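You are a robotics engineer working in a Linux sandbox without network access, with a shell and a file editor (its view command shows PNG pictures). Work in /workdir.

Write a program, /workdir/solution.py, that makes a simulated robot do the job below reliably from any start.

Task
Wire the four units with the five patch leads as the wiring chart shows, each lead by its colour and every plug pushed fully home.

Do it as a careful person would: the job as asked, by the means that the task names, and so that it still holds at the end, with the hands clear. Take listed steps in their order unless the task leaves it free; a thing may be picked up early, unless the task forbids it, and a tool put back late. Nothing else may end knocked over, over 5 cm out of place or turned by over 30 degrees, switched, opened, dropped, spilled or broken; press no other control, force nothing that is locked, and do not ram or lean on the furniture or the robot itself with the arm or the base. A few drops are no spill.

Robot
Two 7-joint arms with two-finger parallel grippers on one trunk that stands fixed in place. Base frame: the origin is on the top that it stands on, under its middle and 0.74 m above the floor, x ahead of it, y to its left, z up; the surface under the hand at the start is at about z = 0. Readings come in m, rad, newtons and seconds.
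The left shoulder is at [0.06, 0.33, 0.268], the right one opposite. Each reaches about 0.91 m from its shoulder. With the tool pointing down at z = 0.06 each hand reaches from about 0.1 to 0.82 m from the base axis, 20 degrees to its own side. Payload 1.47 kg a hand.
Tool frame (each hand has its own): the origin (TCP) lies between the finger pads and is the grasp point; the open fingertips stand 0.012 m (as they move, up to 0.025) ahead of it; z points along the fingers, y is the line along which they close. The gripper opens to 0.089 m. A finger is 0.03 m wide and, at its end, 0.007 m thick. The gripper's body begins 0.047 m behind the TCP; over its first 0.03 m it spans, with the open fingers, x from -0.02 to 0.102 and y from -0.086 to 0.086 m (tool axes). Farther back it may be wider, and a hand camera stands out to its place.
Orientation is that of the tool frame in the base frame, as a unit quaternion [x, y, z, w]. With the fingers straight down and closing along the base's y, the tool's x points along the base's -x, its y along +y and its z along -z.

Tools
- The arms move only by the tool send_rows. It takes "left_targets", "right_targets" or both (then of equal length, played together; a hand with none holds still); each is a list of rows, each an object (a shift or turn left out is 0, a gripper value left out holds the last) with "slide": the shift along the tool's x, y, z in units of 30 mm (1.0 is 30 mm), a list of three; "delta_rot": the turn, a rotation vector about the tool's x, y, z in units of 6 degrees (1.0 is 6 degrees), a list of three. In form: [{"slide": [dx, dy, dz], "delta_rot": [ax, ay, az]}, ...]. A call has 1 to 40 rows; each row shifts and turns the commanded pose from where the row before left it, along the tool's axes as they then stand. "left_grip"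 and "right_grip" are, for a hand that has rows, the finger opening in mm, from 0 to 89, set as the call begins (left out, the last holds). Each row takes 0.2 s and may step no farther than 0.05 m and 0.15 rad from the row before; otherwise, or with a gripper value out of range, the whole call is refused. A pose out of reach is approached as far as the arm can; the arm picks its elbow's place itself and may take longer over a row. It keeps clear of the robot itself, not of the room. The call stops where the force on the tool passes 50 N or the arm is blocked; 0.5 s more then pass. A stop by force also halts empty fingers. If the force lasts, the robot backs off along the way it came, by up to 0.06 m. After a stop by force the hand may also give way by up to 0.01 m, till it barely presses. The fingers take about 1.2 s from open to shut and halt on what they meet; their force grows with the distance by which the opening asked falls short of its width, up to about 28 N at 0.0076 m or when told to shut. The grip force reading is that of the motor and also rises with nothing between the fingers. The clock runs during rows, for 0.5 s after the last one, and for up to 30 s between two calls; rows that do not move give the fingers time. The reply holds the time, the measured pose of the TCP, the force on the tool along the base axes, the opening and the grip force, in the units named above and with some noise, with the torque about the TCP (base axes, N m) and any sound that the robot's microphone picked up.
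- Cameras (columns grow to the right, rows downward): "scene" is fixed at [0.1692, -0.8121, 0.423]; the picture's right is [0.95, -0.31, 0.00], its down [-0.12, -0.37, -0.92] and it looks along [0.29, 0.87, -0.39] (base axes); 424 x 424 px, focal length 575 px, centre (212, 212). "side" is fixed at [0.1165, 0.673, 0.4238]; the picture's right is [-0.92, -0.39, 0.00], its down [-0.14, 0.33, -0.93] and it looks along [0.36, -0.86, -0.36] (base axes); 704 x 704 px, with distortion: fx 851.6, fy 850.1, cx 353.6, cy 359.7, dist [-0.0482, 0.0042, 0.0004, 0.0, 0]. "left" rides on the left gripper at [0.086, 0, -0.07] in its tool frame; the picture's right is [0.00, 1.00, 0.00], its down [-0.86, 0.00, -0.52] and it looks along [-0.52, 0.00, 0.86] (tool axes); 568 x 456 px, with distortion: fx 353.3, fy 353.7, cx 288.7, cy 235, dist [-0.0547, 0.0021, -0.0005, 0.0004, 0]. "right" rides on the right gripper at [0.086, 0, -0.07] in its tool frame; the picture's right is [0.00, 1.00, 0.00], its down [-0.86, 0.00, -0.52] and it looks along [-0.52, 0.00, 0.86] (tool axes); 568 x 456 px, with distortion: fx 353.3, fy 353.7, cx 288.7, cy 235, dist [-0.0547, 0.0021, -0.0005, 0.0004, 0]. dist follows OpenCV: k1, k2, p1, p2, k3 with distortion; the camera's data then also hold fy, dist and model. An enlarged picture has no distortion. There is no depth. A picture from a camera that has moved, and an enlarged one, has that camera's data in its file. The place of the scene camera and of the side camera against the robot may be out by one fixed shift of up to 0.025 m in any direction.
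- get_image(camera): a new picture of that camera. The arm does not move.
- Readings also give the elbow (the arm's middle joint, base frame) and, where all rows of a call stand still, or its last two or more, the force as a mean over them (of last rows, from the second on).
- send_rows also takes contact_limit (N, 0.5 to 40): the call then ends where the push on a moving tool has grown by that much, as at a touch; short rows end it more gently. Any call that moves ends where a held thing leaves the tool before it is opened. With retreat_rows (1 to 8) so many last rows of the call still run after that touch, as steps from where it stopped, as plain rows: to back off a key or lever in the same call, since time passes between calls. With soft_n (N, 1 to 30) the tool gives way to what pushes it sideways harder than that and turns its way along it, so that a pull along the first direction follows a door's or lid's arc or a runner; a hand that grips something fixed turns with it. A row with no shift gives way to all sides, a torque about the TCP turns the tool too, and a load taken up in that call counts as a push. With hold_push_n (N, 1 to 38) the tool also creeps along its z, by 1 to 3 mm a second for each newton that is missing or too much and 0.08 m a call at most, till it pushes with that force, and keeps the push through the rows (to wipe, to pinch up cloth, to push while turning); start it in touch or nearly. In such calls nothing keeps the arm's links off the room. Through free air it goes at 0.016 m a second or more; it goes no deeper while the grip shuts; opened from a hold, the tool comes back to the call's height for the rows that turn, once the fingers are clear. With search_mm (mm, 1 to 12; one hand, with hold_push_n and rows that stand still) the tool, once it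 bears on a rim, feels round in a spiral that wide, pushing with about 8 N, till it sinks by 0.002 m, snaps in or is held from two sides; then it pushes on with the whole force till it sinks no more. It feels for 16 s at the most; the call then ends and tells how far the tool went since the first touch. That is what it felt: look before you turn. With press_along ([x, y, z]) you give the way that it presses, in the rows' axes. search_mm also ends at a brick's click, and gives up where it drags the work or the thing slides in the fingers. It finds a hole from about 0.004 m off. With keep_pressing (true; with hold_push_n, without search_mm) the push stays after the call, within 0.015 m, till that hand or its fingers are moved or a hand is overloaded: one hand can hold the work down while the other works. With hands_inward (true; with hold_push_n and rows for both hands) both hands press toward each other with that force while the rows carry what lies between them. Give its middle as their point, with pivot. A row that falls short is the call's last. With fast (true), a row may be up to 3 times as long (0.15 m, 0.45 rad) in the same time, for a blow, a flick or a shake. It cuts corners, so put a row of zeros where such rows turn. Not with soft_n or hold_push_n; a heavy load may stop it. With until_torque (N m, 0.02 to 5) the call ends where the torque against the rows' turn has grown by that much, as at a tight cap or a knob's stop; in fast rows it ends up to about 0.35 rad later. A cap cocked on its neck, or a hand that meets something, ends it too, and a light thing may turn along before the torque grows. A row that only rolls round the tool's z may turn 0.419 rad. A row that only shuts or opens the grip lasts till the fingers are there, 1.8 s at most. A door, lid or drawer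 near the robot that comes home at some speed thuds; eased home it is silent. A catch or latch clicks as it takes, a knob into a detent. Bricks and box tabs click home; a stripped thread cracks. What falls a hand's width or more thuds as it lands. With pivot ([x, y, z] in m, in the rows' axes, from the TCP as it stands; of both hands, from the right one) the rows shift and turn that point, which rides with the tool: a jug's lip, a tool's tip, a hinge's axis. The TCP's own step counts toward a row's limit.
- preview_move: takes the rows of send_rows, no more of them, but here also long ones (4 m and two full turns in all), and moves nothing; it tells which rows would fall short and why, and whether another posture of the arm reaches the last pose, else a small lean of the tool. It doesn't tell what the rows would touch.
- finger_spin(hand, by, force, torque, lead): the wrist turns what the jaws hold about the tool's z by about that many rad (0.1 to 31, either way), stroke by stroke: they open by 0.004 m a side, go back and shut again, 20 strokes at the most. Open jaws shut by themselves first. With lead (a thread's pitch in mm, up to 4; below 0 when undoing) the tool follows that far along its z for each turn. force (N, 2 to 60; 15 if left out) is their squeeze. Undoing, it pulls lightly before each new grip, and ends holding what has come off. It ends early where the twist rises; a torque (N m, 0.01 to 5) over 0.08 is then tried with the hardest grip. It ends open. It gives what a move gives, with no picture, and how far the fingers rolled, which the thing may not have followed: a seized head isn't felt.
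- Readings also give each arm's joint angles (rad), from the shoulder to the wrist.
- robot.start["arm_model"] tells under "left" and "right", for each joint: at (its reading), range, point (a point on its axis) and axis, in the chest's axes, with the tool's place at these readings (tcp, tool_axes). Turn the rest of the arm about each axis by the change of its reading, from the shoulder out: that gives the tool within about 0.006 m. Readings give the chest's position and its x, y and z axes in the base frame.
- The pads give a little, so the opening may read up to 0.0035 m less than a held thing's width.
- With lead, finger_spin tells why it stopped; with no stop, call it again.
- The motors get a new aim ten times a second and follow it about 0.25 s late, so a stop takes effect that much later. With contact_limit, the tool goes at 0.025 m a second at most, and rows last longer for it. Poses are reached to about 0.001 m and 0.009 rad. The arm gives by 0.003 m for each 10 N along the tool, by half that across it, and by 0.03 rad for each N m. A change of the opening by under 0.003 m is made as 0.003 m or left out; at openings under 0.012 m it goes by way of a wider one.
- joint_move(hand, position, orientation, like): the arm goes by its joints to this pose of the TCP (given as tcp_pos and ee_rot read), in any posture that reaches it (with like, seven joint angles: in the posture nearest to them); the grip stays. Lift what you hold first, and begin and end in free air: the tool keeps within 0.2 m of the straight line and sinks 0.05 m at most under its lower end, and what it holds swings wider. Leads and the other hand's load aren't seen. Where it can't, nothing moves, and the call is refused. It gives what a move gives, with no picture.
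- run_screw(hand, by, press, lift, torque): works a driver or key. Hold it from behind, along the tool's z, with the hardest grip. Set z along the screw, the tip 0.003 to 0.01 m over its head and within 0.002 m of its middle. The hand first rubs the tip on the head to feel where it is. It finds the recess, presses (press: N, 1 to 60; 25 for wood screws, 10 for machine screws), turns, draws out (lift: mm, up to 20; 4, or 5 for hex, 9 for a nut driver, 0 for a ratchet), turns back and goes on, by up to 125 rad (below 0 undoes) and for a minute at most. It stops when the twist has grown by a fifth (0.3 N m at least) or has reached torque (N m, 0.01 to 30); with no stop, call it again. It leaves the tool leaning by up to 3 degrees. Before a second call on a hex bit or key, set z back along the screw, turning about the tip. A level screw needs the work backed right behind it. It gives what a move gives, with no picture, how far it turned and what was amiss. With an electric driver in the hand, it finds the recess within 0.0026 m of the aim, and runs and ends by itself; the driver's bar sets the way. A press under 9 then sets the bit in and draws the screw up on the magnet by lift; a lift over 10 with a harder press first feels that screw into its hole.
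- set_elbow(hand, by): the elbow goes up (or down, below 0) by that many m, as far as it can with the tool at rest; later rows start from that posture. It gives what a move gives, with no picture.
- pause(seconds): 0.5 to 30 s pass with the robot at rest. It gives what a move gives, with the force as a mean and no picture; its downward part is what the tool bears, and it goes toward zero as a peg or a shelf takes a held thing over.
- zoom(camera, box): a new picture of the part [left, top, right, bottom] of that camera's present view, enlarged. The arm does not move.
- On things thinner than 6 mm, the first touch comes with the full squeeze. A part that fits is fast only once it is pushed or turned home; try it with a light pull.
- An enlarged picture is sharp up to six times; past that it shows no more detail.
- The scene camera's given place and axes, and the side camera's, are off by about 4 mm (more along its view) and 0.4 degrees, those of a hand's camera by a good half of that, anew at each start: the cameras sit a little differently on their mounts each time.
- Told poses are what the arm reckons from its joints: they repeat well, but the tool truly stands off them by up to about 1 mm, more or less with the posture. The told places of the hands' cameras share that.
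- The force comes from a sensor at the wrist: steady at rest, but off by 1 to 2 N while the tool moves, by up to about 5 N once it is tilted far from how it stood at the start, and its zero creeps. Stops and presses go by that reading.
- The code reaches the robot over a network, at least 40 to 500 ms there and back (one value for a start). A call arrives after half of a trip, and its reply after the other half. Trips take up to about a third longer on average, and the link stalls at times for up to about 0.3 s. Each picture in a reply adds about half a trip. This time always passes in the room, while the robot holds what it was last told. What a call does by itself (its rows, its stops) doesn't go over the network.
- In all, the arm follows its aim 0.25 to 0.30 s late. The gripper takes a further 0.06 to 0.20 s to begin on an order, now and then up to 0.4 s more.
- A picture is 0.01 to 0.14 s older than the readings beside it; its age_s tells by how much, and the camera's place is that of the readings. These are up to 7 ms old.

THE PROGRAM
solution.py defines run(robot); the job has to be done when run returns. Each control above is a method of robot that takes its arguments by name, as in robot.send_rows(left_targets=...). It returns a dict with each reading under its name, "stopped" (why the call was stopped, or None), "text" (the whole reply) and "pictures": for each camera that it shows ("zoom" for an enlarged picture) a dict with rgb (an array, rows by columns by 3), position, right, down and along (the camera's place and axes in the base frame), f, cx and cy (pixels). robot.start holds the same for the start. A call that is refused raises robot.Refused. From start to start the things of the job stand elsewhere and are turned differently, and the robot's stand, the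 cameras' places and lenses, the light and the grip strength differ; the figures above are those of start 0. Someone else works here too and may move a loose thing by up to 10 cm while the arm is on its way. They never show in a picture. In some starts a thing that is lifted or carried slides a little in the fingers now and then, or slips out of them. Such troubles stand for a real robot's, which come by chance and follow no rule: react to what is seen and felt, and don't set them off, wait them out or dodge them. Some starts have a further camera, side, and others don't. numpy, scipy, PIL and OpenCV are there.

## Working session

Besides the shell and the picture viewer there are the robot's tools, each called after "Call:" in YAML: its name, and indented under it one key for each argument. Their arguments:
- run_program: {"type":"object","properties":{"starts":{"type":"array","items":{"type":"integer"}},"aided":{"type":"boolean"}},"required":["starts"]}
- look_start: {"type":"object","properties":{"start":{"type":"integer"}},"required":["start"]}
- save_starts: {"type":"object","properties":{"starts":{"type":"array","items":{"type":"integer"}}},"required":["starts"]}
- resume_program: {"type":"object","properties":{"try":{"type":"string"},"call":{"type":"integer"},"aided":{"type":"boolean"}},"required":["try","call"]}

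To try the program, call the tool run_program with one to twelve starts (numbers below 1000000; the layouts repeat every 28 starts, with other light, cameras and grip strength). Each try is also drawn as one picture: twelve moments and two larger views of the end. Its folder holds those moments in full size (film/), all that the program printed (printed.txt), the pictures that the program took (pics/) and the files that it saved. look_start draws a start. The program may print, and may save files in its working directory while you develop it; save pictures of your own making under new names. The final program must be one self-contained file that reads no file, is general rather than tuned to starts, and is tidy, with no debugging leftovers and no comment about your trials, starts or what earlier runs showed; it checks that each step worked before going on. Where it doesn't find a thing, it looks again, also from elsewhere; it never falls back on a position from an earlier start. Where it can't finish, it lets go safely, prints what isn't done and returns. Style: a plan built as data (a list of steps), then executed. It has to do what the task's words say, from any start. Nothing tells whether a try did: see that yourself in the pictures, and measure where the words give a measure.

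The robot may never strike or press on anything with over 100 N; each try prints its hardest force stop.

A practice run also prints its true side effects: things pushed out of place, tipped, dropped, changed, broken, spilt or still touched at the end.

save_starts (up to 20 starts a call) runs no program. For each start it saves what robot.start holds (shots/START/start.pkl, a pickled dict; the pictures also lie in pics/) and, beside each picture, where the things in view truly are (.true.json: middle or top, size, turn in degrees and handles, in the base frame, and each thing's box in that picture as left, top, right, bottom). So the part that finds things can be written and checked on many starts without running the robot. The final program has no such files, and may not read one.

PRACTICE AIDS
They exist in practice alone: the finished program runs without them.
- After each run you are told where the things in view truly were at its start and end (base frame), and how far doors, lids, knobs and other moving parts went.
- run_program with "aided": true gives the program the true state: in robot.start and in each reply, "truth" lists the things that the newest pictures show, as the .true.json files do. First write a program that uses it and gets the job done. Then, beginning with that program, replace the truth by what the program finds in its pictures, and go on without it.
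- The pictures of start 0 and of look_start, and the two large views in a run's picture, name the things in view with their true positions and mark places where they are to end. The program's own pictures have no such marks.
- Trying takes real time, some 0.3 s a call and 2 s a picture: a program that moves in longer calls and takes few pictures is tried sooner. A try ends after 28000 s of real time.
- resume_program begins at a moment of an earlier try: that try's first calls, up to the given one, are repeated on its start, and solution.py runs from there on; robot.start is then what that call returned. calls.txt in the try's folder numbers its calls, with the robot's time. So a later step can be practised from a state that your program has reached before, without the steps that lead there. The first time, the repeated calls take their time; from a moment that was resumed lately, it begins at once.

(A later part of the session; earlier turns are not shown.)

```bash
cd /workdir && sed -n 290,500p src/40_job.py
```

```text
        costs = {}
        for stretch, opening in itertools.product(stretches(things[0]), (NARROW, SLIT)):
            if hand := self.best_hand(stretch):
                grasp = Grasp(0, opening, BODY_HALF[2] - 2.5 * MM - (stretch.p[2] < 6 * MM) * (stretch.p[2] - 4 * MM), by_cord=True)
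                costs[hand, stretch, grasp] = (
                    hazard(grasp, *map(stretch.inverse().apply, things)) + 6 * self.off_middle(colour, stretch.p[None])[0]
                    + 20 * stretch.p[2] + 0.3 * strain(hand, stretch.p, stretch.yaw) + 0.05 * (hand != self.arms.hand)
                    + 0.7 * sum(apart(stretch.p, each) < 0.015 for each in shunned))
        best = min(costs, key=costs.get, default=None)
        if best is None or costs[best] > 3:
            raise Trouble(f"there is no free stretch of the {colour} cord")
        print('pinch', colour, best[0], (best[1].p * 1000).round(), f'{best[1].yaw / DEG:.0f} open {best[2].opening * 1000} off {self.off_middle(colour, best[1].p[None])[0] * 1000:.0f} cost {costs[best]:.2f}')  #DBG
        return best

    def best_landing(self, colour, view):
        """Where to lay the lead that hangs from the hand: the tool's pose at the middle of the cord, and the way
        that the plugs will point. They should come to lie on the bare table, within easy reach of their sockets."""
        hand, seats = self.arms.hand, [self.rack.seat(socket) for socket in self.sockets(colour)]
        taken = [label for label in range(PLAIN) if label != COLOURS.index(colour)]
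        spots = self.rack.bench()[::2]
        spots = spots[self.rack.depth(spots) < -0.1]
        costs = {}
        for yaw in np.arange(-90, 91, 15) * DEG:
            clutter = share([view], spots[:, None] + LANDING @ turn("z", yaw).T, taken, unseen=0.1)
            for spot, cost in zip(spots, 10 * clutter + 0.25 * abs(yaw) + apart(spots, (seats[0].p + seats[1].p) / 2)):
                bend = spot - LEG * heading(yaw)
                for tool_yaw in (yaw + 90 * DEG, yaw - 90 * DEG):
                    if bend[0] > 0.12 and max(strain(hand, place, tool_yaw) for place in (spot, bend)) < 0.95:
                        costs[tool_pose(bend, tool_yaw), yaw] = cost + 0.05 * abs(wrap(tool_yaw - self.arms.pose.yaw))
        best = min(costs, key=costs.get)
        print('  landing', ((best[0].p + LEG * heading(best[1])) * 1000).round(), f'{best[1] / DEG:.0f} tool {best[0].yaw / DEG:.0f} cost {costs[best]:.2f}')  #DBG
        return best

    def best_grasp(self, colour, plug, failed, limit, to_plug_in):
        """The grasp with the least hazard, shunning manners that have failed; None if that is over the limit.
        A plug that is only to be laid elsewhere must not be taken back over a cord that crosses its own."""
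        own, others, loose, fixed = self.surroundings(colour, plug.level(), AROUND_PLUG)
        costs = {}
        for grasp in possible_grasps(plug, own, others):
            costs[grasp] = hazard(grasp, own, others, loose, fixed) + 0.7 * failed[grasp.manner]
            if not (to_plug_in and grasp.whole):
                costs[grasp] += 0.7 + 0.6 * grasp.barred
            if grasp.by_cord and strain(self.arms.hand, plug.apply([-grasp.setback, 0, 0]), plug.yaw) > 1:
                costs[grasp] = np.inf
        best = min(costs, key=costs.get)
        print('  grasp', [round(x * 1000, 1) for x in (best.setback, best.opening, best.tip)], 'entry', [round(x * 1000) for x in map(float, best.entry)], 'sweep' * best.sweep + 'barred' * int(best.barred) + ' notbare' * int(not best.bare) + f' cord {best.aside * 1000:.0f}' * int(best.by_cord), f'{costs[best]:.2f} plain {list(costs.values())[0]:.2f}')  #DBG
        return best if costs[best] < limit else None

    def beneath(self, plug, sockets):
        """Those of these sockets whose plug, once seated, keeps the fingers from this loose one."""
        return [socket for socket in sockets if apart(self.rack.seat(socket).apply(SEATED_MARKS), plug.p).min() < 0.023]

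    def ways_to_free(self, step, plug=None):
        """What to do before another try at a plug that cannot be taken: draw its lead back or,
        where that has not helped, pull out the seated plug that stands over it."""
        step.failed.clear()
        step.freeings += 1
        step.shunned += [plug.p] if plug else []
        if plug and step.freeings > 2 and (over := self.beneath(plug, self.seated)):
            return [Step("unplug", over[0], allowed=2), step]
        return [Step("draw_back", step.subject, allowed=1), step]

    def way_to_draw(self, colour, spot, view):
        """The hand and the shift that draw a lead from this spot: far back, and rather toward its sockets."""
        inward = np.sign(self.rack.sockets[self.sockets(colour), 1].mean() - spot[1])
        fixed = [COLOURS.index(self.wiring[socket]) for socket in self.seated if self.wiring[socket] != colour]
        shifts = [length * way for length in (0.11, 0.07) for way in heading(np.arange(90, 271, 15) * DEG)]
        for shift in sorted(shifts, key=lambda each: each[0] - 0.2 * inward * each[1] - np.linalg.norm(each)):
            hand = self.best_hand(*(level_pose(spot + part * shift, 0) for part in (0, 0.5, 1)))
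            crossed = share([view], spot + np.linspace(0, 0.6, 40)[:, None] * shift, fixed) > 0
            if hand and not crossed and (spot + shift)[0] > 0.11:
                return hand, shift
        raise Trouble(f"there is no free way to draw the {colour} lead")

    # ------------------------------------------------------------ handling

    def hover(self, colour, plug):
        """Go above a plug and look at it once more. Returns its pose."""
        self.arms.fly(tool_pose(plug.p, plug.yaw).at_height(HOVER_HEIGHT), grip=OPENING)
        view = self.look()
        self.views.append(view)
        again, agreement = fit_plug([view.only(colour)], colour, plug, LYING * [1, 1, 0.1, 0.1, 0.1, 0.5])
        print('take', colour, (plug.p * 1000).round(1), f'{plug.yaw / DEG:.0f} pitch {plug.R[2, 0] / DEG:.0f} again', ((plug.inverse() @ again).p * 1000).round(1), f'{agreement:.2f}')  #DBG
        if apart(again.p, plug.p) > 4 * MM or (agreement < 0.35 and share(
                [view.only(colour)], plug.apply(ON_BODY), COLOURS.index(colour), 1) < 0.8):
            raise Trouble(f"the {colour} plug is no longer where it was seen")
        if again.p[2] < BODY_HALF[2] + 2 * MM and abs(again.R[2, 0]) < 6 * DEG:
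            return level_pose(view.back_project(view.project(again.p), BODY_HALF[2])[0], again.yaw)
        return again

    def take(self, colour, plug, grasp):
        """Close the fingers on a plug's body or on its cord. Returns the plug's pose in the tool frame."""
        arms = self.arms
        plug = plug.level() if grasp.by_cord else plug
        entry, place, down = (tool_at(plug, tips) for tips, _ in grasp.stations)
        gently = dict(stride=5 * MM, rest=1, contact_limit=5)
        stopped = arms.move(entry.at_height(arms.pose.p[2]), entry, place, grip=grasp.stations[0][1], **gently)
        if grasp.sweep and not stopped:
            arms.grip(grasp.opening)
            stopped = arms.move(down, **gently)
        if stopped:
            raise Trouble(f"the fingers meet something at the {colour} plug")
        before = arms.force
        width = self.gripped = arms.grip(0)
        print('  shut', round(arms.width * 1000, 1), (arms.force - before).round(1))  #DBG
        if not grasp.holds(width):
            arms.grip(OPENING)
            raise Trouble(f"the fingers shut to {width / MM:.1f} mm at the {colour} plug")
        held = arms.pose.inverse() @ plug.at_height(max(plug.p[2], width / 2))
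        return Pose(held.p * [1, 0, 1], TOOL_ON_PLUG @ turn("y", arms.pose.tilt - np.arcsin(plug.R[2, 0])))

    def take_seated(self, socket, plug):
        """Close the fingers on a plug in a socket. Returns its pose in the tool frame, and the force in free air."""
        self.arms.use(self.nearest_hand(plug.p))
        self.arms.fly(tool_pose(plug.p, plug.yaw).at_height(SAFE_HEIGHT), grip=OPENING)
        zero = self.arms.force
        held = self.take(self.wiring[socket], plug, Grasp())
        self.ease(zero)
        return held, zero

    def carry(self, *way):
        """Move what is held, gently, and stop if its cord catches."""
        stopped = self.arms.move(*way, stride=0.02, rest=2, contact_limit=5)
        if self.arms.width < 0.6 * self.gripped:
            raise Trouble("the plug slipped out of the fingers")
        if stopped:
            raise Trouble("the lead caught on something")

    def lift(self, grasp):
        """The way up from the table. It begins backward, which slackens the plug's cord and draws the plug from
        under others; but not toward a cord that crosses there, and in a seated loop toward the loop's open end."""
        here, inward = self.arms.pose, heading(self.rack.yaw)
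        start = here.shifted(-max(20 * MM, 0.7 * grasp.setback) * (not grasp.barred) * heading(here.yaw))
        if grasp.setback < 15 * MM and any(enclosed(self.views, here.p * [1, 1, 0], other)
                                           for other in COLOURS if not self.empty(other)):
            start = here.shifted(-(self.rack.depth(here.p) + 0.08) * inward)
        up = start.at_height(CARRY_HEIGHT)
        return (here.shifted(6 * MM * UP), start.shifted(12 * MM * UP), up,
                up.shifted(-max(0, self.rack.depth(up.p) + 0.04) * inward))

    def lay_down(self, colour, held, near):
        """Lay the held plug on a free spot near this place. It comes from behind, or its cord would push it on."""
        arms = self.arms
        self.carry(arms.pose.at_height(CARRY_HEIGHT), tool_pose(near).at_height(CARRY_HEIGHT))
        spots = self.spots_near(near, held)[:50]
        cost = self.spot_costs(colour, spots, [self.look()]) + 4 * apart(spots, near)
        spot = level_pose(spots[cost.argmin()], 0)
        print('lay down at', (spot.p * 1000).round(), f'{cost.min():.3f}')  #DBG
        goal = tool_at(spot, [held.p[0], 0, -BODY_HALF[2]])
        behind = goal.shifted([-0.03 * (strain(arms.hand, goal.p - [0.03, 0, 0]) <= 1), 0, 0.03])
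        self.carry(behind.at_height(CARRY_HEIGHT - 0.01))
        arms.move(behind, goal.shifted(0.01 * UP), goal, stride=5 * MM, contact_limit=3)
        arms.grip(WIDE)
        self.loose[colour].append(spot)
        self.laid[colour].append(spot.p)

    def resting_place(self, colour, plug, socket, grasp):
        """Where this plug must be laid down on its way to that socket, or None if it can go straight there."""
        seat = self.rack.seat(socket)
        face = self.rack.sockets[:, 0].mean()
        if self.too_far(colour, plug, socket):
            other = self.rack.sockets[sum(self.sockets(colour)) - socket, 1]
            return np.array([face - 0.23, other + 0.07 * np.sign(seat.p[1] - other), 0])
        if strain(self.arms.hand, seat.p, seat.yaw) > 1:
            return np.array([face - 0.23, np.clip(seat.p[1], -0.08, 0.08), 0])
        if not grasp.whole:
            return plug.p - max(0.05, grasp.setback) * (not grasp.barred) * heading(plug.yaw)
        return None

    # ------------------------------------------------------------ plugging in

    def before_socket(self, socket, held):
        """Where the tool stands when the plug that it holds points at this socket from a little way off."""
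        seat = self.rack.seat(socket)
        tool = tool_pose(seat.p, seat.yaw)
        return tool.shifted(-tool.R @ held.p - (PIN_LENGTH + STAND_OFF) * seat.R[:, 0])

    def withdraw(self, colour, socket, held):
        """Pull the held plug straight back from its socket, and lay it down."""
        arms, inward = self.arms, heading(self.rack.yaw)
        arms.slide(-max(0, (arms.pose.p - self.before_socket(socket, held).p) @ inward + 5 * MM) * inward)
        if arms.width > 2 * MM:
            self.lay_down(colour, held, self.rack.seat(socket).p - 0.11 * inward)

    def aim(self, colour, socket, held):
        """From one look at the held plug and its socket: the plug's pose in the tool frame, and its seat."""
        view = self.arms.look_between_fingers()
        held = view.tool.inverse() @ measure_held(view, colour, view.tool @ held, self.arms.width > NARROW)
        ring, score = best_ring(view, self.rack.sockets[socket], 5 * MM)
        seat = self.rack.seat(socket)
        print('aim', (held.p * 1000).round(1), 'pitch', round(held.R[2, 0] / DEG, 1), 'ring', ((ring - self.rack.sockets[socket]) * 1000).round(1), round(score, 2))  #DBG
        if score > 0.08:
            seat = seat.shifted(ring - self.rack.sockets[socket])
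        return held, seat

    def ease(self, wanted):
        """Give way, or lean, till the force on the hand is about the one wanted."""
        for _ in range(4):
            load = self.arms.force - wanted
            if np.linalg.norm(load) < 3:
                return
            self.arms.slide(load * 0.3 * MM, rest=1)

    def push_home(self, colour, home, zero):
        """Push the held plug, whose pin is in the hole, till it snaps in and its body meets the unit.
        home is where the tool should then stand, and zero the force that it felt in free air."""
        arms = self.arms
        inward = heading(self.rack.yaw)
        snaps = arms.heard["snap"]
        for push in (21, 26, 31):
            gap = (home.p - arms.pose.p) @ inward
```

```bash
cd /workdir && cat src/30_arms.py && cat src/20_find.py
```

```text
# ---------------------------------------------------------------- the arms

SHOULDER = {hand: np.array([0.06, 0.33 * side, 0.268]) for hand, side in SIDE.items()}
PARK = {hand: tool_pose([0.27, 0.38 * side, 0.25]) for hand, side in SIDE.items()}
POSTURE = [-1.8, 1.45, 2.3, 2.6, -0.85, 1.8, -2.15]
ROLL_LIMIT = 2.97
REACH = (0.22, 0.665)
SAFE_HEIGHT = 0.11


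def strain(hand, place, yaw=0.0):
    """How hard it is for this hand to stand over that place with that yaw; over 1, it cannot."""
    way = place - SHOULDER[hand]
    inward = -SIDE[hand] * (wrap(yaw) - np.arctan2(way[1], way[0]))
    radius = np.hypot(way[0], way[1])
    crowded = any(apart(place, PARK[other].p) < 0.15 for other in SIDE if other != hand)
    at_trunk = apart(place, 0.1 * heading(yaw)) < 0.06
    if inward > 32 * DEG or radius < REACH[0] or crowded or at_trunk:
        return np.inf
    return max(radius / REACH[1], 0.99 * (inward > -8 * DEG))


def between(hand, start, goal, stride):
    """Evenly spaced tool poses from start to goal, turning the way round that this hand's wrist allows."""
    first, last = (np.r_[pose.p, wrap(pose.yaw - SIDE[hand] * 70 * DEG) + SIDE[hand] * 70 * DEG, pose.tilt]
                   for pose in (start, goal))
    count = np.ceil(max(np.linalg.norm((last - first)[:3]) / stride, np.linalg.norm((last - first)[3:]) / 0.11, 1))
    return [tool_pose(each[:3], *each[3:]) for each in np.linspace(first, last, int(count) + 1)[1:]]


class Arms:
    """The two arms with their cameras. One works at a time; the other waits at its side."""

    def __init__(self, robot):
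        self.robot = robot
        self.reply = robot.start
        self.hand = None
        self.mounts = {}
        self.whites = {}
        self.heard = Counter()

    def call(self, control, **arguments):
        try:
            reply = getattr(self.robot, control)(**arguments)
        except self.robot.Refused as refusal:
            raise Trouble(f"{control} was refused: {refusal}") from refusal
        self.heard.update(sound for sound in ("snap", "pop") if sound in (reply.get("heard") or ""))
        return reply

    def reading(self, name):
        return np.array(self.reply[f"{self.hand}_{name}"], float)

    @property
    def pose(self):
        return Pose(self.reading("tcp_pos"), Rotation.from_quat(self.reading("ee_rot")).as_matrix())

    @property
    def force(self):
        return self.reading("ft_force")

    @property
    def width(self):
        return float(self.reading("width"))

    def follow(self, poses, rest=0, grip=None, **options):
        """Send the rows that lead through these poses, then rest. Returns why they stopped, if they did."""
        steps = [before.inverse() @ after for before, after in zip([self.pose] + poses, poses)]
        rows = [{"slide": (step.p / (30 * MM)).tolist(),
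                 "delta_rot": (Rotation.from_matrix(step.R).as_rotvec() / (6 * DEG)).tolist()} for step in steps]
        rows += [{}] * rest
        if grip is not None:
            options[f"{self.hand}_grip"] = grip / MM
        for first in range(0, len(rows), 40):
            self.reply = self.call("send_rows", **{f"{self.hand}_targets": rows[first:first + 40]}, **options)
            if self.reply["stopped"]:
                break
        return self.reply["stopped"]

    def move(self, *way, stride=0.04, **options):
        poses = [self.pose]
        for goal in way:
            poses += between(self.hand, poses[-1], goal, stride)
        return self.follow(poses[1:], **options)

    def slide(self, shift, stride=2 * MM, **options):
        count = max(1, int(np.ceil(np.linalg.norm(shift) / stride)))
        return self.follow([self.pose.shifted(shift * (k + 1) / count) for k in range(count)], **options)

    def grip(self, opening):
        self.follow([], rest=1, grip=opening)
        return self.width

    def fly(self, goal, grip=None):
        """Go to this pose through the free air above the work; if the arm falls short, again from its side."""
        for afresh in (False, True):
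            self.use(self.hand, afresh)
            ends = [pose.at_height(SAFE_HEIGHT) for pose in (self.pose, goal) if pose.p[2] < SAFE_HEIGHT - MM]
            stopped = self.move(*ends, goal, rest=2, grip=grip)
            if not stopped and self.miss(goal) > 3 * MM:
                stopped = self.move(goal, rest=2)
            if stopped:
                break
            if self.miss(goal) < 6 * MM:
                return
        raise Trouble(f"the {self.hand} hand did not get to {goal.p.round(2)}: {stopped or 'it fell short'}")

    def miss(self, goal):
        error = self.pose.inverse() @ goal
        return np.linalg.norm(error.p) + 0.1 * Rotation.from_matrix(error.R).magnitude()

    def park(self):
        """Take the working hand to its side, in the posture from which it reaches the whole row."""
        if self.hand is None:
            return
        goal = PARK[self.hand]
        self.move(self.pose.at_height(max(self.pose.p[2], SAFE_HEIGHT)), goal)
        if self.miss(goal) > 0.01:
            self.move(goal.shifted([0.15, -0.15 * SIDE[self.hand], 0]), goal)
        if self.miss(goal) > 0.01 or abs(self.reading("joint angles") - POSTURE).max() > 0.8:
            self.reply = self.call("joint_move", hand=self.hand, position=goal.p.tolist(),
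                                   orientation=Rotation.from_matrix(goal.R).as_quat().tolist(), like=POSTURE)
        self.hand = None

    def use(self, hand, afresh=False):
        """Make this the working hand. One whose joints have run up to their limits starts afresh from its side."""
        if afresh or hand != self.hand or abs(self.reading("joint angles")[::2]).max() > ROLL_LIMIT:
            self.park()
            self.hand = hand

    def picture(self):
        return self.call("get_image", camera=self.hand)["pictures"][self.hand]

    def calibrate(self, hand):
        """Find where this hand's camera sits, from pictures of the open fingers before different backgrounds."""
        self.use(hand)
        self.use(hand, afresh=True)
        if self.width < 0.085:
            self.follow([], rest=8, grip=0.089)
        pictures = []
        for shift in ([0, 0, 0], [-0.04, -0.12, 0], [0.05, -0.2, -0.05], [0, -0.06, -0.08]):
            self.fly(PARK[hand].shifted(np.array(shift) * [1, SIDE[hand], 1]))
            pictures.append(self.picture())
            if len(pictures) > 1 and (mount := find_mount(pictures, self.width)) is not None:
                self.mounts[hand] = mount
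                return
        raise Trouble(f"the {hand} camera does not show the fingers clearly")

    def look(self):
        view = View(self.picture(), self.pose.p, self.mounts[self.hand])
        self.whites[self.hand] = view.white
        view.hide_fingers(self.width)
        return view

    def look_between_fingers(self):
        picture = self.call("zoom", camera=self.hand, box=[189, 230, 389, 430])["pictures"]["zoom"]
        return View(picture, self.pose.p, self.mounts[self.hand], self.whites[self.hand])

# ---------------------------------------------------------------- the units and the chart

@dataclass
class Rack:
    """The row of units: its sockets from left to right, and the way into them."""
    sockets: np.ndarray
    yaw: float

    def seat(self, socket):
        """The pose of a plug that is home in this socket."""
        return level_pose(self.sockets[socket] - BODY_HALF[0] * heading(self.yaw), self.yaw)

    def depth(self, points):
        """How far these points lie beyond the units' faces."""
        return (points - self.sockets.mean(0)) @ heading(self.yaw)

    def bench(self):
        """Spots on the table before the units where a plug may be laid."""
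        length = apart(self.sockets[0], self.sockets[-1])
        spots = grid(np.arange(-0.28, -0.055, 0.01), np.arange(-0.07, length + 0.06, 0.01), [BODY_HALF[2]])
        return level_pose(self.sockets[-1] * [1, 1, 0], self.yaw).apply(spots)

    def solid(self, count=2):
        length = apart(self.sockets[0], self.sockets[-1])
        box = grid(np.linspace(0, UNIT_DEPTH, 2 + count // 8), np.linspace(-UNIT_MARGIN, length + UNIT_MARGIN, count),
                   (0, UNIT_HEIGHT))
        return level_pose(self.sockets[-1] * [1, 1, 0], self.yaw).apply(box)


def ring_scores(view, centres):
    """How much a socket, a pale ring round a dark hole, stands out at each of these places."""
    ring, hole, face = (sample(view.paleness, view.project(centres[:, None] + ring_points(0, radius, count)))
                        for radius, count in ((RING_RADIUS, 16), (0.8 * MM, 4), (4.6 * MM, 16)))
    ring = ring.reshape(-1, 8, 2).mean(2)
    around = np.maximum(hole.max(1), 0.7 * face.mean(1))
    return (ring.min(1) + ring.mean(1)) / 2 - around - 1.5 * face.std(1)


def best_ring(view, near, reach):
    """The best socket within reach of a point, at that point's height, and its score."""
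    for step, span in ((0.5 * MM, reach), (0.1 * MM, 0.5 * MM)):
        offsets = np.arange(-span, span + step / 2, step)
        centres = near + grid(offsets, offsets, [0])
        scores = ring_scores(view, centres)
        near = centres[scores.argmax()]
    return near, scores.max()


def find_rings(view):
    """Places at the sockets' height where the view shows something like a socket."""
    hollow = cv2.GaussianBlur(cv2.morphologyEx(view.paleness, cv2.MORPH_BLACKHAT, np.ones((7, 7))), (0, 0), 1.2)
    peaks = (hollow == cv2.dilate(hollow, np.ones((5, 5)))) & (hollow > 0.03) & (view.labels != HIDDEN)
    places = view.back_project(np.argwhere(peaks)[:, ::-1], SOCKET_HEIGHT)
    places = places[apart(places, view.p) < 0.33]
    rings = [best_ring(view, place, 1.5 * MM) for place in places[ring_scores(view, places) > -0.1]]
    return [place for place, score in rings if score > 0.04]


def crossing(eyes, targets):
    """The point nearest to the lines of sight from these eyes to these targets."""
    rays = unit(targets - eyes)
    across = np.eye(3) - rays[:, :, None] * rays[:, None, :]
    return np.linalg.solve(across.sum(0), (across @ eyes[:, :, None]).sum(0))[:, 0]


def find_rack(views, count):
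    """The straight row of that many sockets, each seen in two views or more; or None."""
    rings = sorted(((place, view.p) for view in views for place in find_rings(view)), key=lambda ring: -ring[0][1])
    if len(rings) < 2 * count:
        return None
    places, eyes = (np.array(column) for column in zip(*rings))
    rows = {tuple(np.flatnonzero(abs((places - place) @ heading(yaw)) < 3 * MM))
            for place in places for yaw in np.arange(-8, 8.1, 0.25) * DEG}
    for row in map(np.array, sorted(rows, key=len, reverse=True)):
        groups = np.split(row, np.flatnonzero(np.diff(places[row, 1]) < -9 * MM) + 1)
        groups = [group for group in groups if np.ptp(eyes[group, 1]) > 0.03]
        if len(groups) != count:
            continue
        sockets = np.array([crossing(eyes[group], places[group]) for group in groups])
        if np.diff(sockets[:, 1]).max() < -0.025 and abs(sockets[:, 2] - SOCKET_HEIGHT).max() < 10 * MM:
            slope, offset = np.polyfit(sockets[:, 1], sockets[:, 0], 1)
            y = sockets[:, 1]
            return Rack(np.c_[offset + slope * y, y, np.full(count, SOCKET_HEIGHT)], -np.arctan(slope))
    return None


def chart_colours(view):
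    """The colours of the lines that leave the chart's terminals, from left to right; none if in doubt."""
    votes = Counter()
    for row in view.labels[:, ::-1]:
        runs = [(label, len(list(run))) for label, run in itertools.groupby(row)]
        lines = tuple(COLOURS[label] for label, length in runs if 0 <= label < DARK and length <= 9)
        if sorted(lines) == sorted(COLOURS * 2):
            votes[lines] += 1
    if not votes or max(votes.values()) < max(4, 0.7 * votes.total()):
        return ()
    return votes.most_common(1)[0][0]


# ---------------------------------------------------------------- plugs and cords

ON_BODY = grid((-10, -5, 0, 5, 10), (-4.5, 0, 4.5), [2]) * MM
ON_BOOT = grid((-16.5, -19, -21), (-1.5, 1.5), [0.5]) * MM
ON_CORD = grid((-27, -31), [0], [-0.5]) * MM
BESIDE = np.vstack([grid((-9, 0, 9), (-13.5, 13.5), [0]), grid([20], (-4, 4), [0]), grid([-21], (-8, 8), [0])]) * MM
AROUND_PLUG = grid(np.arange(-120, 61, 2), np.arange(-50, 51, 2), [0]) * MM
AROUND_CORD = grid(np.arange(-90, 91, 2), np.arange(-90, 91, 2), [0]) * MM
HEIGHTS = np.arange(-10, 51, 2.5) * MM
LYING = np.array([4 * MM, 4 * MM, 0.7 * MM, 5 * DEG, 4 * DEG, 12 * DEG])
SEATED = np.array([4 * MM, 1 * MM, 0.3 * MM, 5 * DEG, 0.5 * DEG, 0.5 * DEG])


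def outline(view, pose, shape, count):
    """Points of a convex shape on its outline in the view, with the outward normals in the picture."""
    pixels = view.project(pose.apply(shape))
    start = cv2.convexHull(pixels.astype(np.float32), returnPoints=False)[:, 0]
    end = np.roll(start, -1)
    edges = pixels[end] - pixels[start]
    lengths = np.linalg.norm(edges, axis=1) + 1e-9
    along = (np.arange(count) + 0.5) / count * lengths.sum()
    k = np.searchsorted(np.cumsum(lengths), along)
    part = (1 - (np.cumsum(lengths)[k] - along) / lengths[k])[:, None]
    points = shape[start[k]] * (1 - part) + shape[end[k]] * part
    normals = edges[k][:, ::-1] * [1, -1] / lengths[k][:, None]
    outward = ((pixels[start[k]] - pixels.mean(0)) * normals).sum(1) > 0
    return points, np.where(outward[:, None], normals, -normals)


def match_edges(view, pose, shape, label, others, reach, count):
    """Where the outline of a shape truly lies: the nearest step, along each normal, from its label to any other.
    Returns the shape's points, the normals, the edges found, and how many points could be seen at all."""
    points, normals = outline(view, pose, shape, count)
    pixels = view.project(pose.apply(points))
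    scale = view.scale(pose.p)
    hull = view.hull(pose.apply(others))
    free = np.array([cv2.pointPolygonTest(hull, (float(u), float(v)), True) < -0.3 * MM * scale for u, v in pixels])
    free &= view.label_of(pixels) != HIDDEN
    points, normals, pixels = points[free], normals[free], pixels[free]
    step = max(0.25, 0.04 * MM * scale)
    rim = int(max(1.5, 0.7 * MM * scale) / step)
    half = int(reach * scale / step) + rim
    offsets = np.arange(-half, half + 1) * step
    lines = pixels[:, None] + offsets[:, None] * normals[:, None]
    labels = view.label_of(lines)
    total = np.cumsum(np.where(labels == HIDDEN, 0.5, labels == label), axis=1)
    contrast = (2 * total[:, rim:-rim] - total[:, :-2 * rim] - total[:, 2 * rim:]) / rim
    best = np.argmax(contrast - 0.3 * abs(offsets[rim:-rim]) / (reach * scale), axis=1)
    rows = np.arange(len(best))
    found = contrast[rows, best] > 0.7
    colours = sample(view.rgb, lines[rows[:, None], best[:, None] + np.arange(2 * rim + 1)])
    change = colours[:, -1:] - colours[:, :1]
    beyond = ((colours - colours[:, :1]) * change).sum(2) / ((change * change).sum(2) + 1e-6)
    middle = offsets[best] + step * ((1 - np.clip(beyond, 0, 1)).sum(1) - 0.5)
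    edges = pixels + middle[:, None] * normals
    return points[found], normals[found], edges[found], len(found)


def fit_outlines(views, colour, body, guess, freedom):
    """Lay the outlines of a plug's body and boot on the views. freedom is how far each of the guess's
    six coordinates may be out. Returns the pose and the share of the body's outline that agrees with it."""
    change = np.zeros(6)
    for reach in np.array([4, 2, 1.2]) * MM:
        pose = guess.nudged(change * freedom)
        bodies = [(view, *match_edges(view, pose, body, COLOURS.index(colour), BOOT, reach, 60)) for view in views]
        boots = [(view, *match_edges(view, pose, BOOT, DARK, body * 0.9, reach, 20)) for view in views]

        def misses(x, matches):
            trial = guess.nudged(x * freedom)
            return np.concatenate([((view.project(trial.apply(points)) - edges) * normals).sum(1) / view.scale(pose.p)
                                   for view, points, normals, edges, _ in matches])

        def residuals(x):
            miss = misses(x, bodies + boots) / (0.25 * reach)
            return np.r_[np.sign(miss) * np.sqrt(np.log1p(miss ** 2)), x]

        change = least_squares(residuals, change, max_nfev=12).x
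    agreement = (abs(misses(change, bodies)) < 0.9 * MM).sum() / max(30, sum(match[-1] for match in bodies))
    return guess.nudged(change * freedom), agreement


def fit_plug(views, colour, guess, freedom):
    """The pose of a plug near this guess, flat or rolled onto an edge by its cord, and how well the views agree."""
    views = [view for view in views if (view.label_at(guess.apply(ON_BODY)) != HIDDEN).mean() > 0.3]
    if not views:
        return guess, 0.0
    flat = fit_outlines(views, colour, BODY, guess, freedom)
    if flat[1] > 0.85:
        return flat
    rolled = fit_outlines(views, colour, ROLLED_BODY, guess.at_height(max(guess.p[2], BODY_DIAGONAL / 2)), freedom)
    return rolled if rolled[1] > max(0.6, flat[1] + 0.15) else flat


def plug_scores(views, colour, places, yaws):
    """How well a plug lying flat at each place, with each yaw, explains the views."""
    label = COLOURS.index(colour)

    def part(marks, wanted, unseen):
        turned = np.array([marks @ turn("z", yaw).T for yaw in yaws])
        return share(views, places[:, None, None] + turned, wanted, unseen)

    return (0.5 * part(ON_BODY, label, 0) + 0.35 * part(ON_BOOT, DARK, 0.5) + 0.15 * part(ON_CORD, label, 0.5)
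            - 0.5 * part(BESIDE, label, 0.2))


def has_tail(views, colour, plug, unseen):
    """Whether the views show a boot or a cord behind this plug, as they don't behind other things of its colour."""
    boot, cord = share(views, plug.apply(ON_BOOT), DARK, unseen), share(views, plug.apply(ON_CORD), COLOURS.index(colour))
    return max(boot, cord) > 0.4


def find_plugs(views, colour, rack):
    """The loose plugs of this colour in the views, the clearest first."""
    views = [view.only(colour) for view in views]
    places = []
    for view in views:
        size = max(3, round(8 * MM * view.f[0] / view.p[2]))
        own, seen = (cv2.blur(pixels.astype(np.float32), (size, size))
                     for pixels in (view.labels == COLOURS.index(colour), view.labels != HIDDEN))
        dense = own > np.maximum(0.75 * seen, 0.3)
        if dense.any():
            places.append(view.back_project(np.argwhere(dense)[::3, ::-1], BODY_HALF[2]))
    if not places:
        return []
    places = np.unique(np.rint(np.vstack(places)[:, :2] / (3 * MM)), axis=0) * 3 * MM
    places = np.c_[places, np.full(len(places), BODY_HALF[2])]
    beside = abs(places[:, 1] - np.clip(places[:, 1], *rack.sockets[[-1, 0], 1])) > UNIT_MARGIN + 4 * MM
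    places = places[(rack.depth(places) < UNIT_DEPTH * beside) & (apart(places, rack.sockets.mean(0)) < 0.5)]
    yaws = np.arange(-180, 180, 12) * DEG
    scores = plug_scores(views, colour, places, yaws)
    plugs = {}
    for _ in range(4):
        if not scores.size or scores.max() < 0.5:
            break
        place, yaw = np.unravel_index(scores.argmax(), scores.shape)
        pose, agreement = fit_plug(views, colour, level_pose(places[place], yaws[yaw]), LYING)
        scores[apart(places, places[place]) < 13 * MM] = 0
        new = all(apart(pose.p, other.p) > 12 * MM for other in plugs)
        if new and agreement > 0.45 and has_tail(views, colour, pose, 0):
            plugs[pose] = agreement
    return sorted(plugs, key=plugs.get, reverse=True)


def cords_near(views, place, plugs, around):
    """Points of the cords round a level place, in its frame, and their labels: at each spot, the middle of the
    heights at which the views agree on a cord. plugs lists the colours and poses of what is no cord."""
    points = place.at_height(0).apply(around)[:, None] + HEIGHTS[:, None] * UP
    found = []
    for view in sorted(views, key=lambda view: np.linalg.norm(view.p - place.p))[:3]:
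        for colour, plug in plugs:
            solid = view.covered(plug.apply(np.vstack([BODY, BOOT]) * [1.1, 1.25, 1.25]))
            view = view.without(solid & np.isin(view.labels, (COLOURS.index(colour), DARK)))
        found.append(view.label_at(points))
    found = np.array(found)
    cords, labels = [], []
    for label in range(DARK):
        agreed = ((found == label).sum(0) >= 2) & (found < DARK).all(0)
        spots = agreed.sum(1) >= 2
        heights = agreed[spots] @ HEIGHTS / agreed[spots].sum(1)
        cords.append(around[spots] + (np.maximum(heights, CORD_RADIUS) - place.p[2])[:, None] * UP)
        labels += [label] * spots.sum()
    return np.vstack(cords), np.array(labels, int)


def lies_over(view, upper, lower):
    """Whether the view shows the cord of the one colour cutting across that of the other."""
    pieces = view.mask(lower)
    pieces |= cv2.dilate(pieces, disc(7)) & (view.labels == DARK) & ~cv2.dilate(view.mask(upper), disc(3))
    count, index = cv2.connectedComponents(pieces)
    sizes = np.bincount(index[view.mask(lower) > 0], minlength=count)
    long = np.isin(index, np.flatnonzero(sizes > 30))
    bridges = cv2.dilate(view.mask(upper), disc(4)) & cv2.dilate(long.astype(np.uint8), disc(14))
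    return len(np.unique(cv2.connectedComponents(long | bridges)[1][long])) < len(np.unique(index[long]))


def enclosed(views, place, colour):
    """Whether the cord of this colour passes both to the left and to the right of that place."""
    line = grid([0], np.arange(0, 0.2, MM), [0])
    return all(any((view.label_at(place + side * line) == COLOURS.index(colour)).sum() > 2 for view in views)
               for side in (-1, 1))


def cord_points(views, colour):
    """The places on the table where the views show a long thin line of this colour."""
    points = [np.empty((0, 3))]
    for view in views:
        mask = view.mask(colour)
        thick = cv2.morphologyEx(mask, cv2.MORPH_OPEN, disc(round(4 * MM * view.f[0] / view.p[2]) + 1))
        _, index, boxes, _ = cv2.connectedComponentsWithStats(mask & ~cv2.dilate(thick, disc(3)))
        pixels = np.argwhere(np.isin(index, np.flatnonzero(boxes[1:, 2:4].max(1) > 30) + 1))[::10, ::-1]
        if len(pixels):
            points.append(view.back_project(pixels, CORD_RADIUS))
    return np.vstack(points)


def rearmost_bend(view, colour, near):
    """The point of this cord that lies farthest back on the table; or None."""
    _, index, boxes, _ = cv2.connectedComponentsWithStats(view.mask(colour))
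    long = np.flatnonzero(boxes[1:, 2:4].max(1) > 40) + 1
    if not long.size:
        return None
    points = view.back_project(np.argwhere(np.isin(index, long))[:, ::-1], CORD_RADIUS)
    points = points[apart(points, near) < 0.8 * CORD_LENGTH]
    return np.median(points[points[:, 0] < points[:, 0].min() + 2 * MM], axis=0) if len(points) else None


def measure_held(view, colour, expected, rolled):
    """The pose of the plug in the fingers, from four edges along it: both ends of the boot and of the body."""
    ray = unit(expected.p - view.p)
    onward = unit(np.cross(expected.R[:, 1], -ray))
    step = 0.05 * MM
    steps = np.arange(-32 * MM, 28 * MM, step)

    def line(aside):
        return view.project(expected.p + aside * expected.R[:, 1] + steps[:, None] * onward)

    def edges(*asides):
        colours = np.mean([sample(view.rgb, line(aside)) for aside in asides], axis=0)
        slope = np.linalg.norm(gaussian_filter1d(colours, 4, axis=0, order=1), axis=1) * MM / step
        return steps[find_peaks(slope, height=0.25, prominence=0.2)[0]]

    def ends(aside, label, near, candidates):
        """The bounds of the stretch with this label, set on the edges near them; NaN if there is no such stretch."""
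        inside = view.label_of(line(aside)) == label
        bounds = steps[np.flatnonzero(np.diff(np.r_[False, inside[:-1], False]))].reshape(-1, 2)
        bounds = bounds[np.diff(bounds)[:, 0] > 3 * MM]
        if not len(bounds) or not len(candidates):
            return np.full(2, np.nan)
        bounds = bounds[abs(bounds.mean(1) - near).argmin()]
        misses = abs(candidates - bounds[:, None])
        return np.where(misses.min(1) < 1.2 * MM, candidates[misses.argmin(1)], bounds)

    boot = ends(0, DARK, -10 * MM, edges(-0.6 * MM, 0.6 * MM))
    rears = [ends(aside, COLOURS.index(colour), boot[1] + 5 * MM, edges(aside))[0] for aside in (-5.2 * MM, 5.2 * MM)]
    rears = [rear for rear in (*rears, np.mean(rears)) if np.isfinite(rear + boot.sum())]
    fronts = [edge for edge in edges(-3.6 * MM, 3.6 * MM) if edge > boot[1] + 10 * MM]
    if not rears or not fronts:
        raise Trouble(f"the {colour} plug is not seen in the fingers")
    if np.ptp(rears) < 0.6 * MM:
        rears = rears[-1:]
    length, _, height = BODY_HALF - BODY_ROUND
    low, high = (-1.2 * MM, 2.8 * MM) if rolled else (-height, height)
    marks = np.array([[BOOT_END, 0, CORD_RADIUS], [-BODY_HALF[0], 0, BOOT_RADII[0]],
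                      [-length, 0, low], [length, 0, high]])

    def pose_at(x):
        return expected.nudged([x[0] * MM, 0, x[1] * MM, 0, x[2] * DEG, 0])

    def residuals(x, rear, front):
        rays = pose_at(x).apply(marks) - view.p
        seen = [*boot, rear + BODY_ROUND - 0.1 * MM, front - BODY_ROUND]
        misses = rays @ onward / (rays @ ray) * np.linalg.norm(expected.p - view.p) - seen
        return np.r_[misses / (0.15 * MM), x / [2.5, 0.6, 6]]

    fits = [least_squares(residuals, np.zeros(3), args=pair) for pair in itertools.product(rears, fronts)]
    fit = min(fits, key=lambda each: each.cost)
    if abs(fit.fun[:4]).max() > 5:
        raise Trouble(f"the {colour} plug lies oddly in the fingers")
    return pose_at(fit.x)
```

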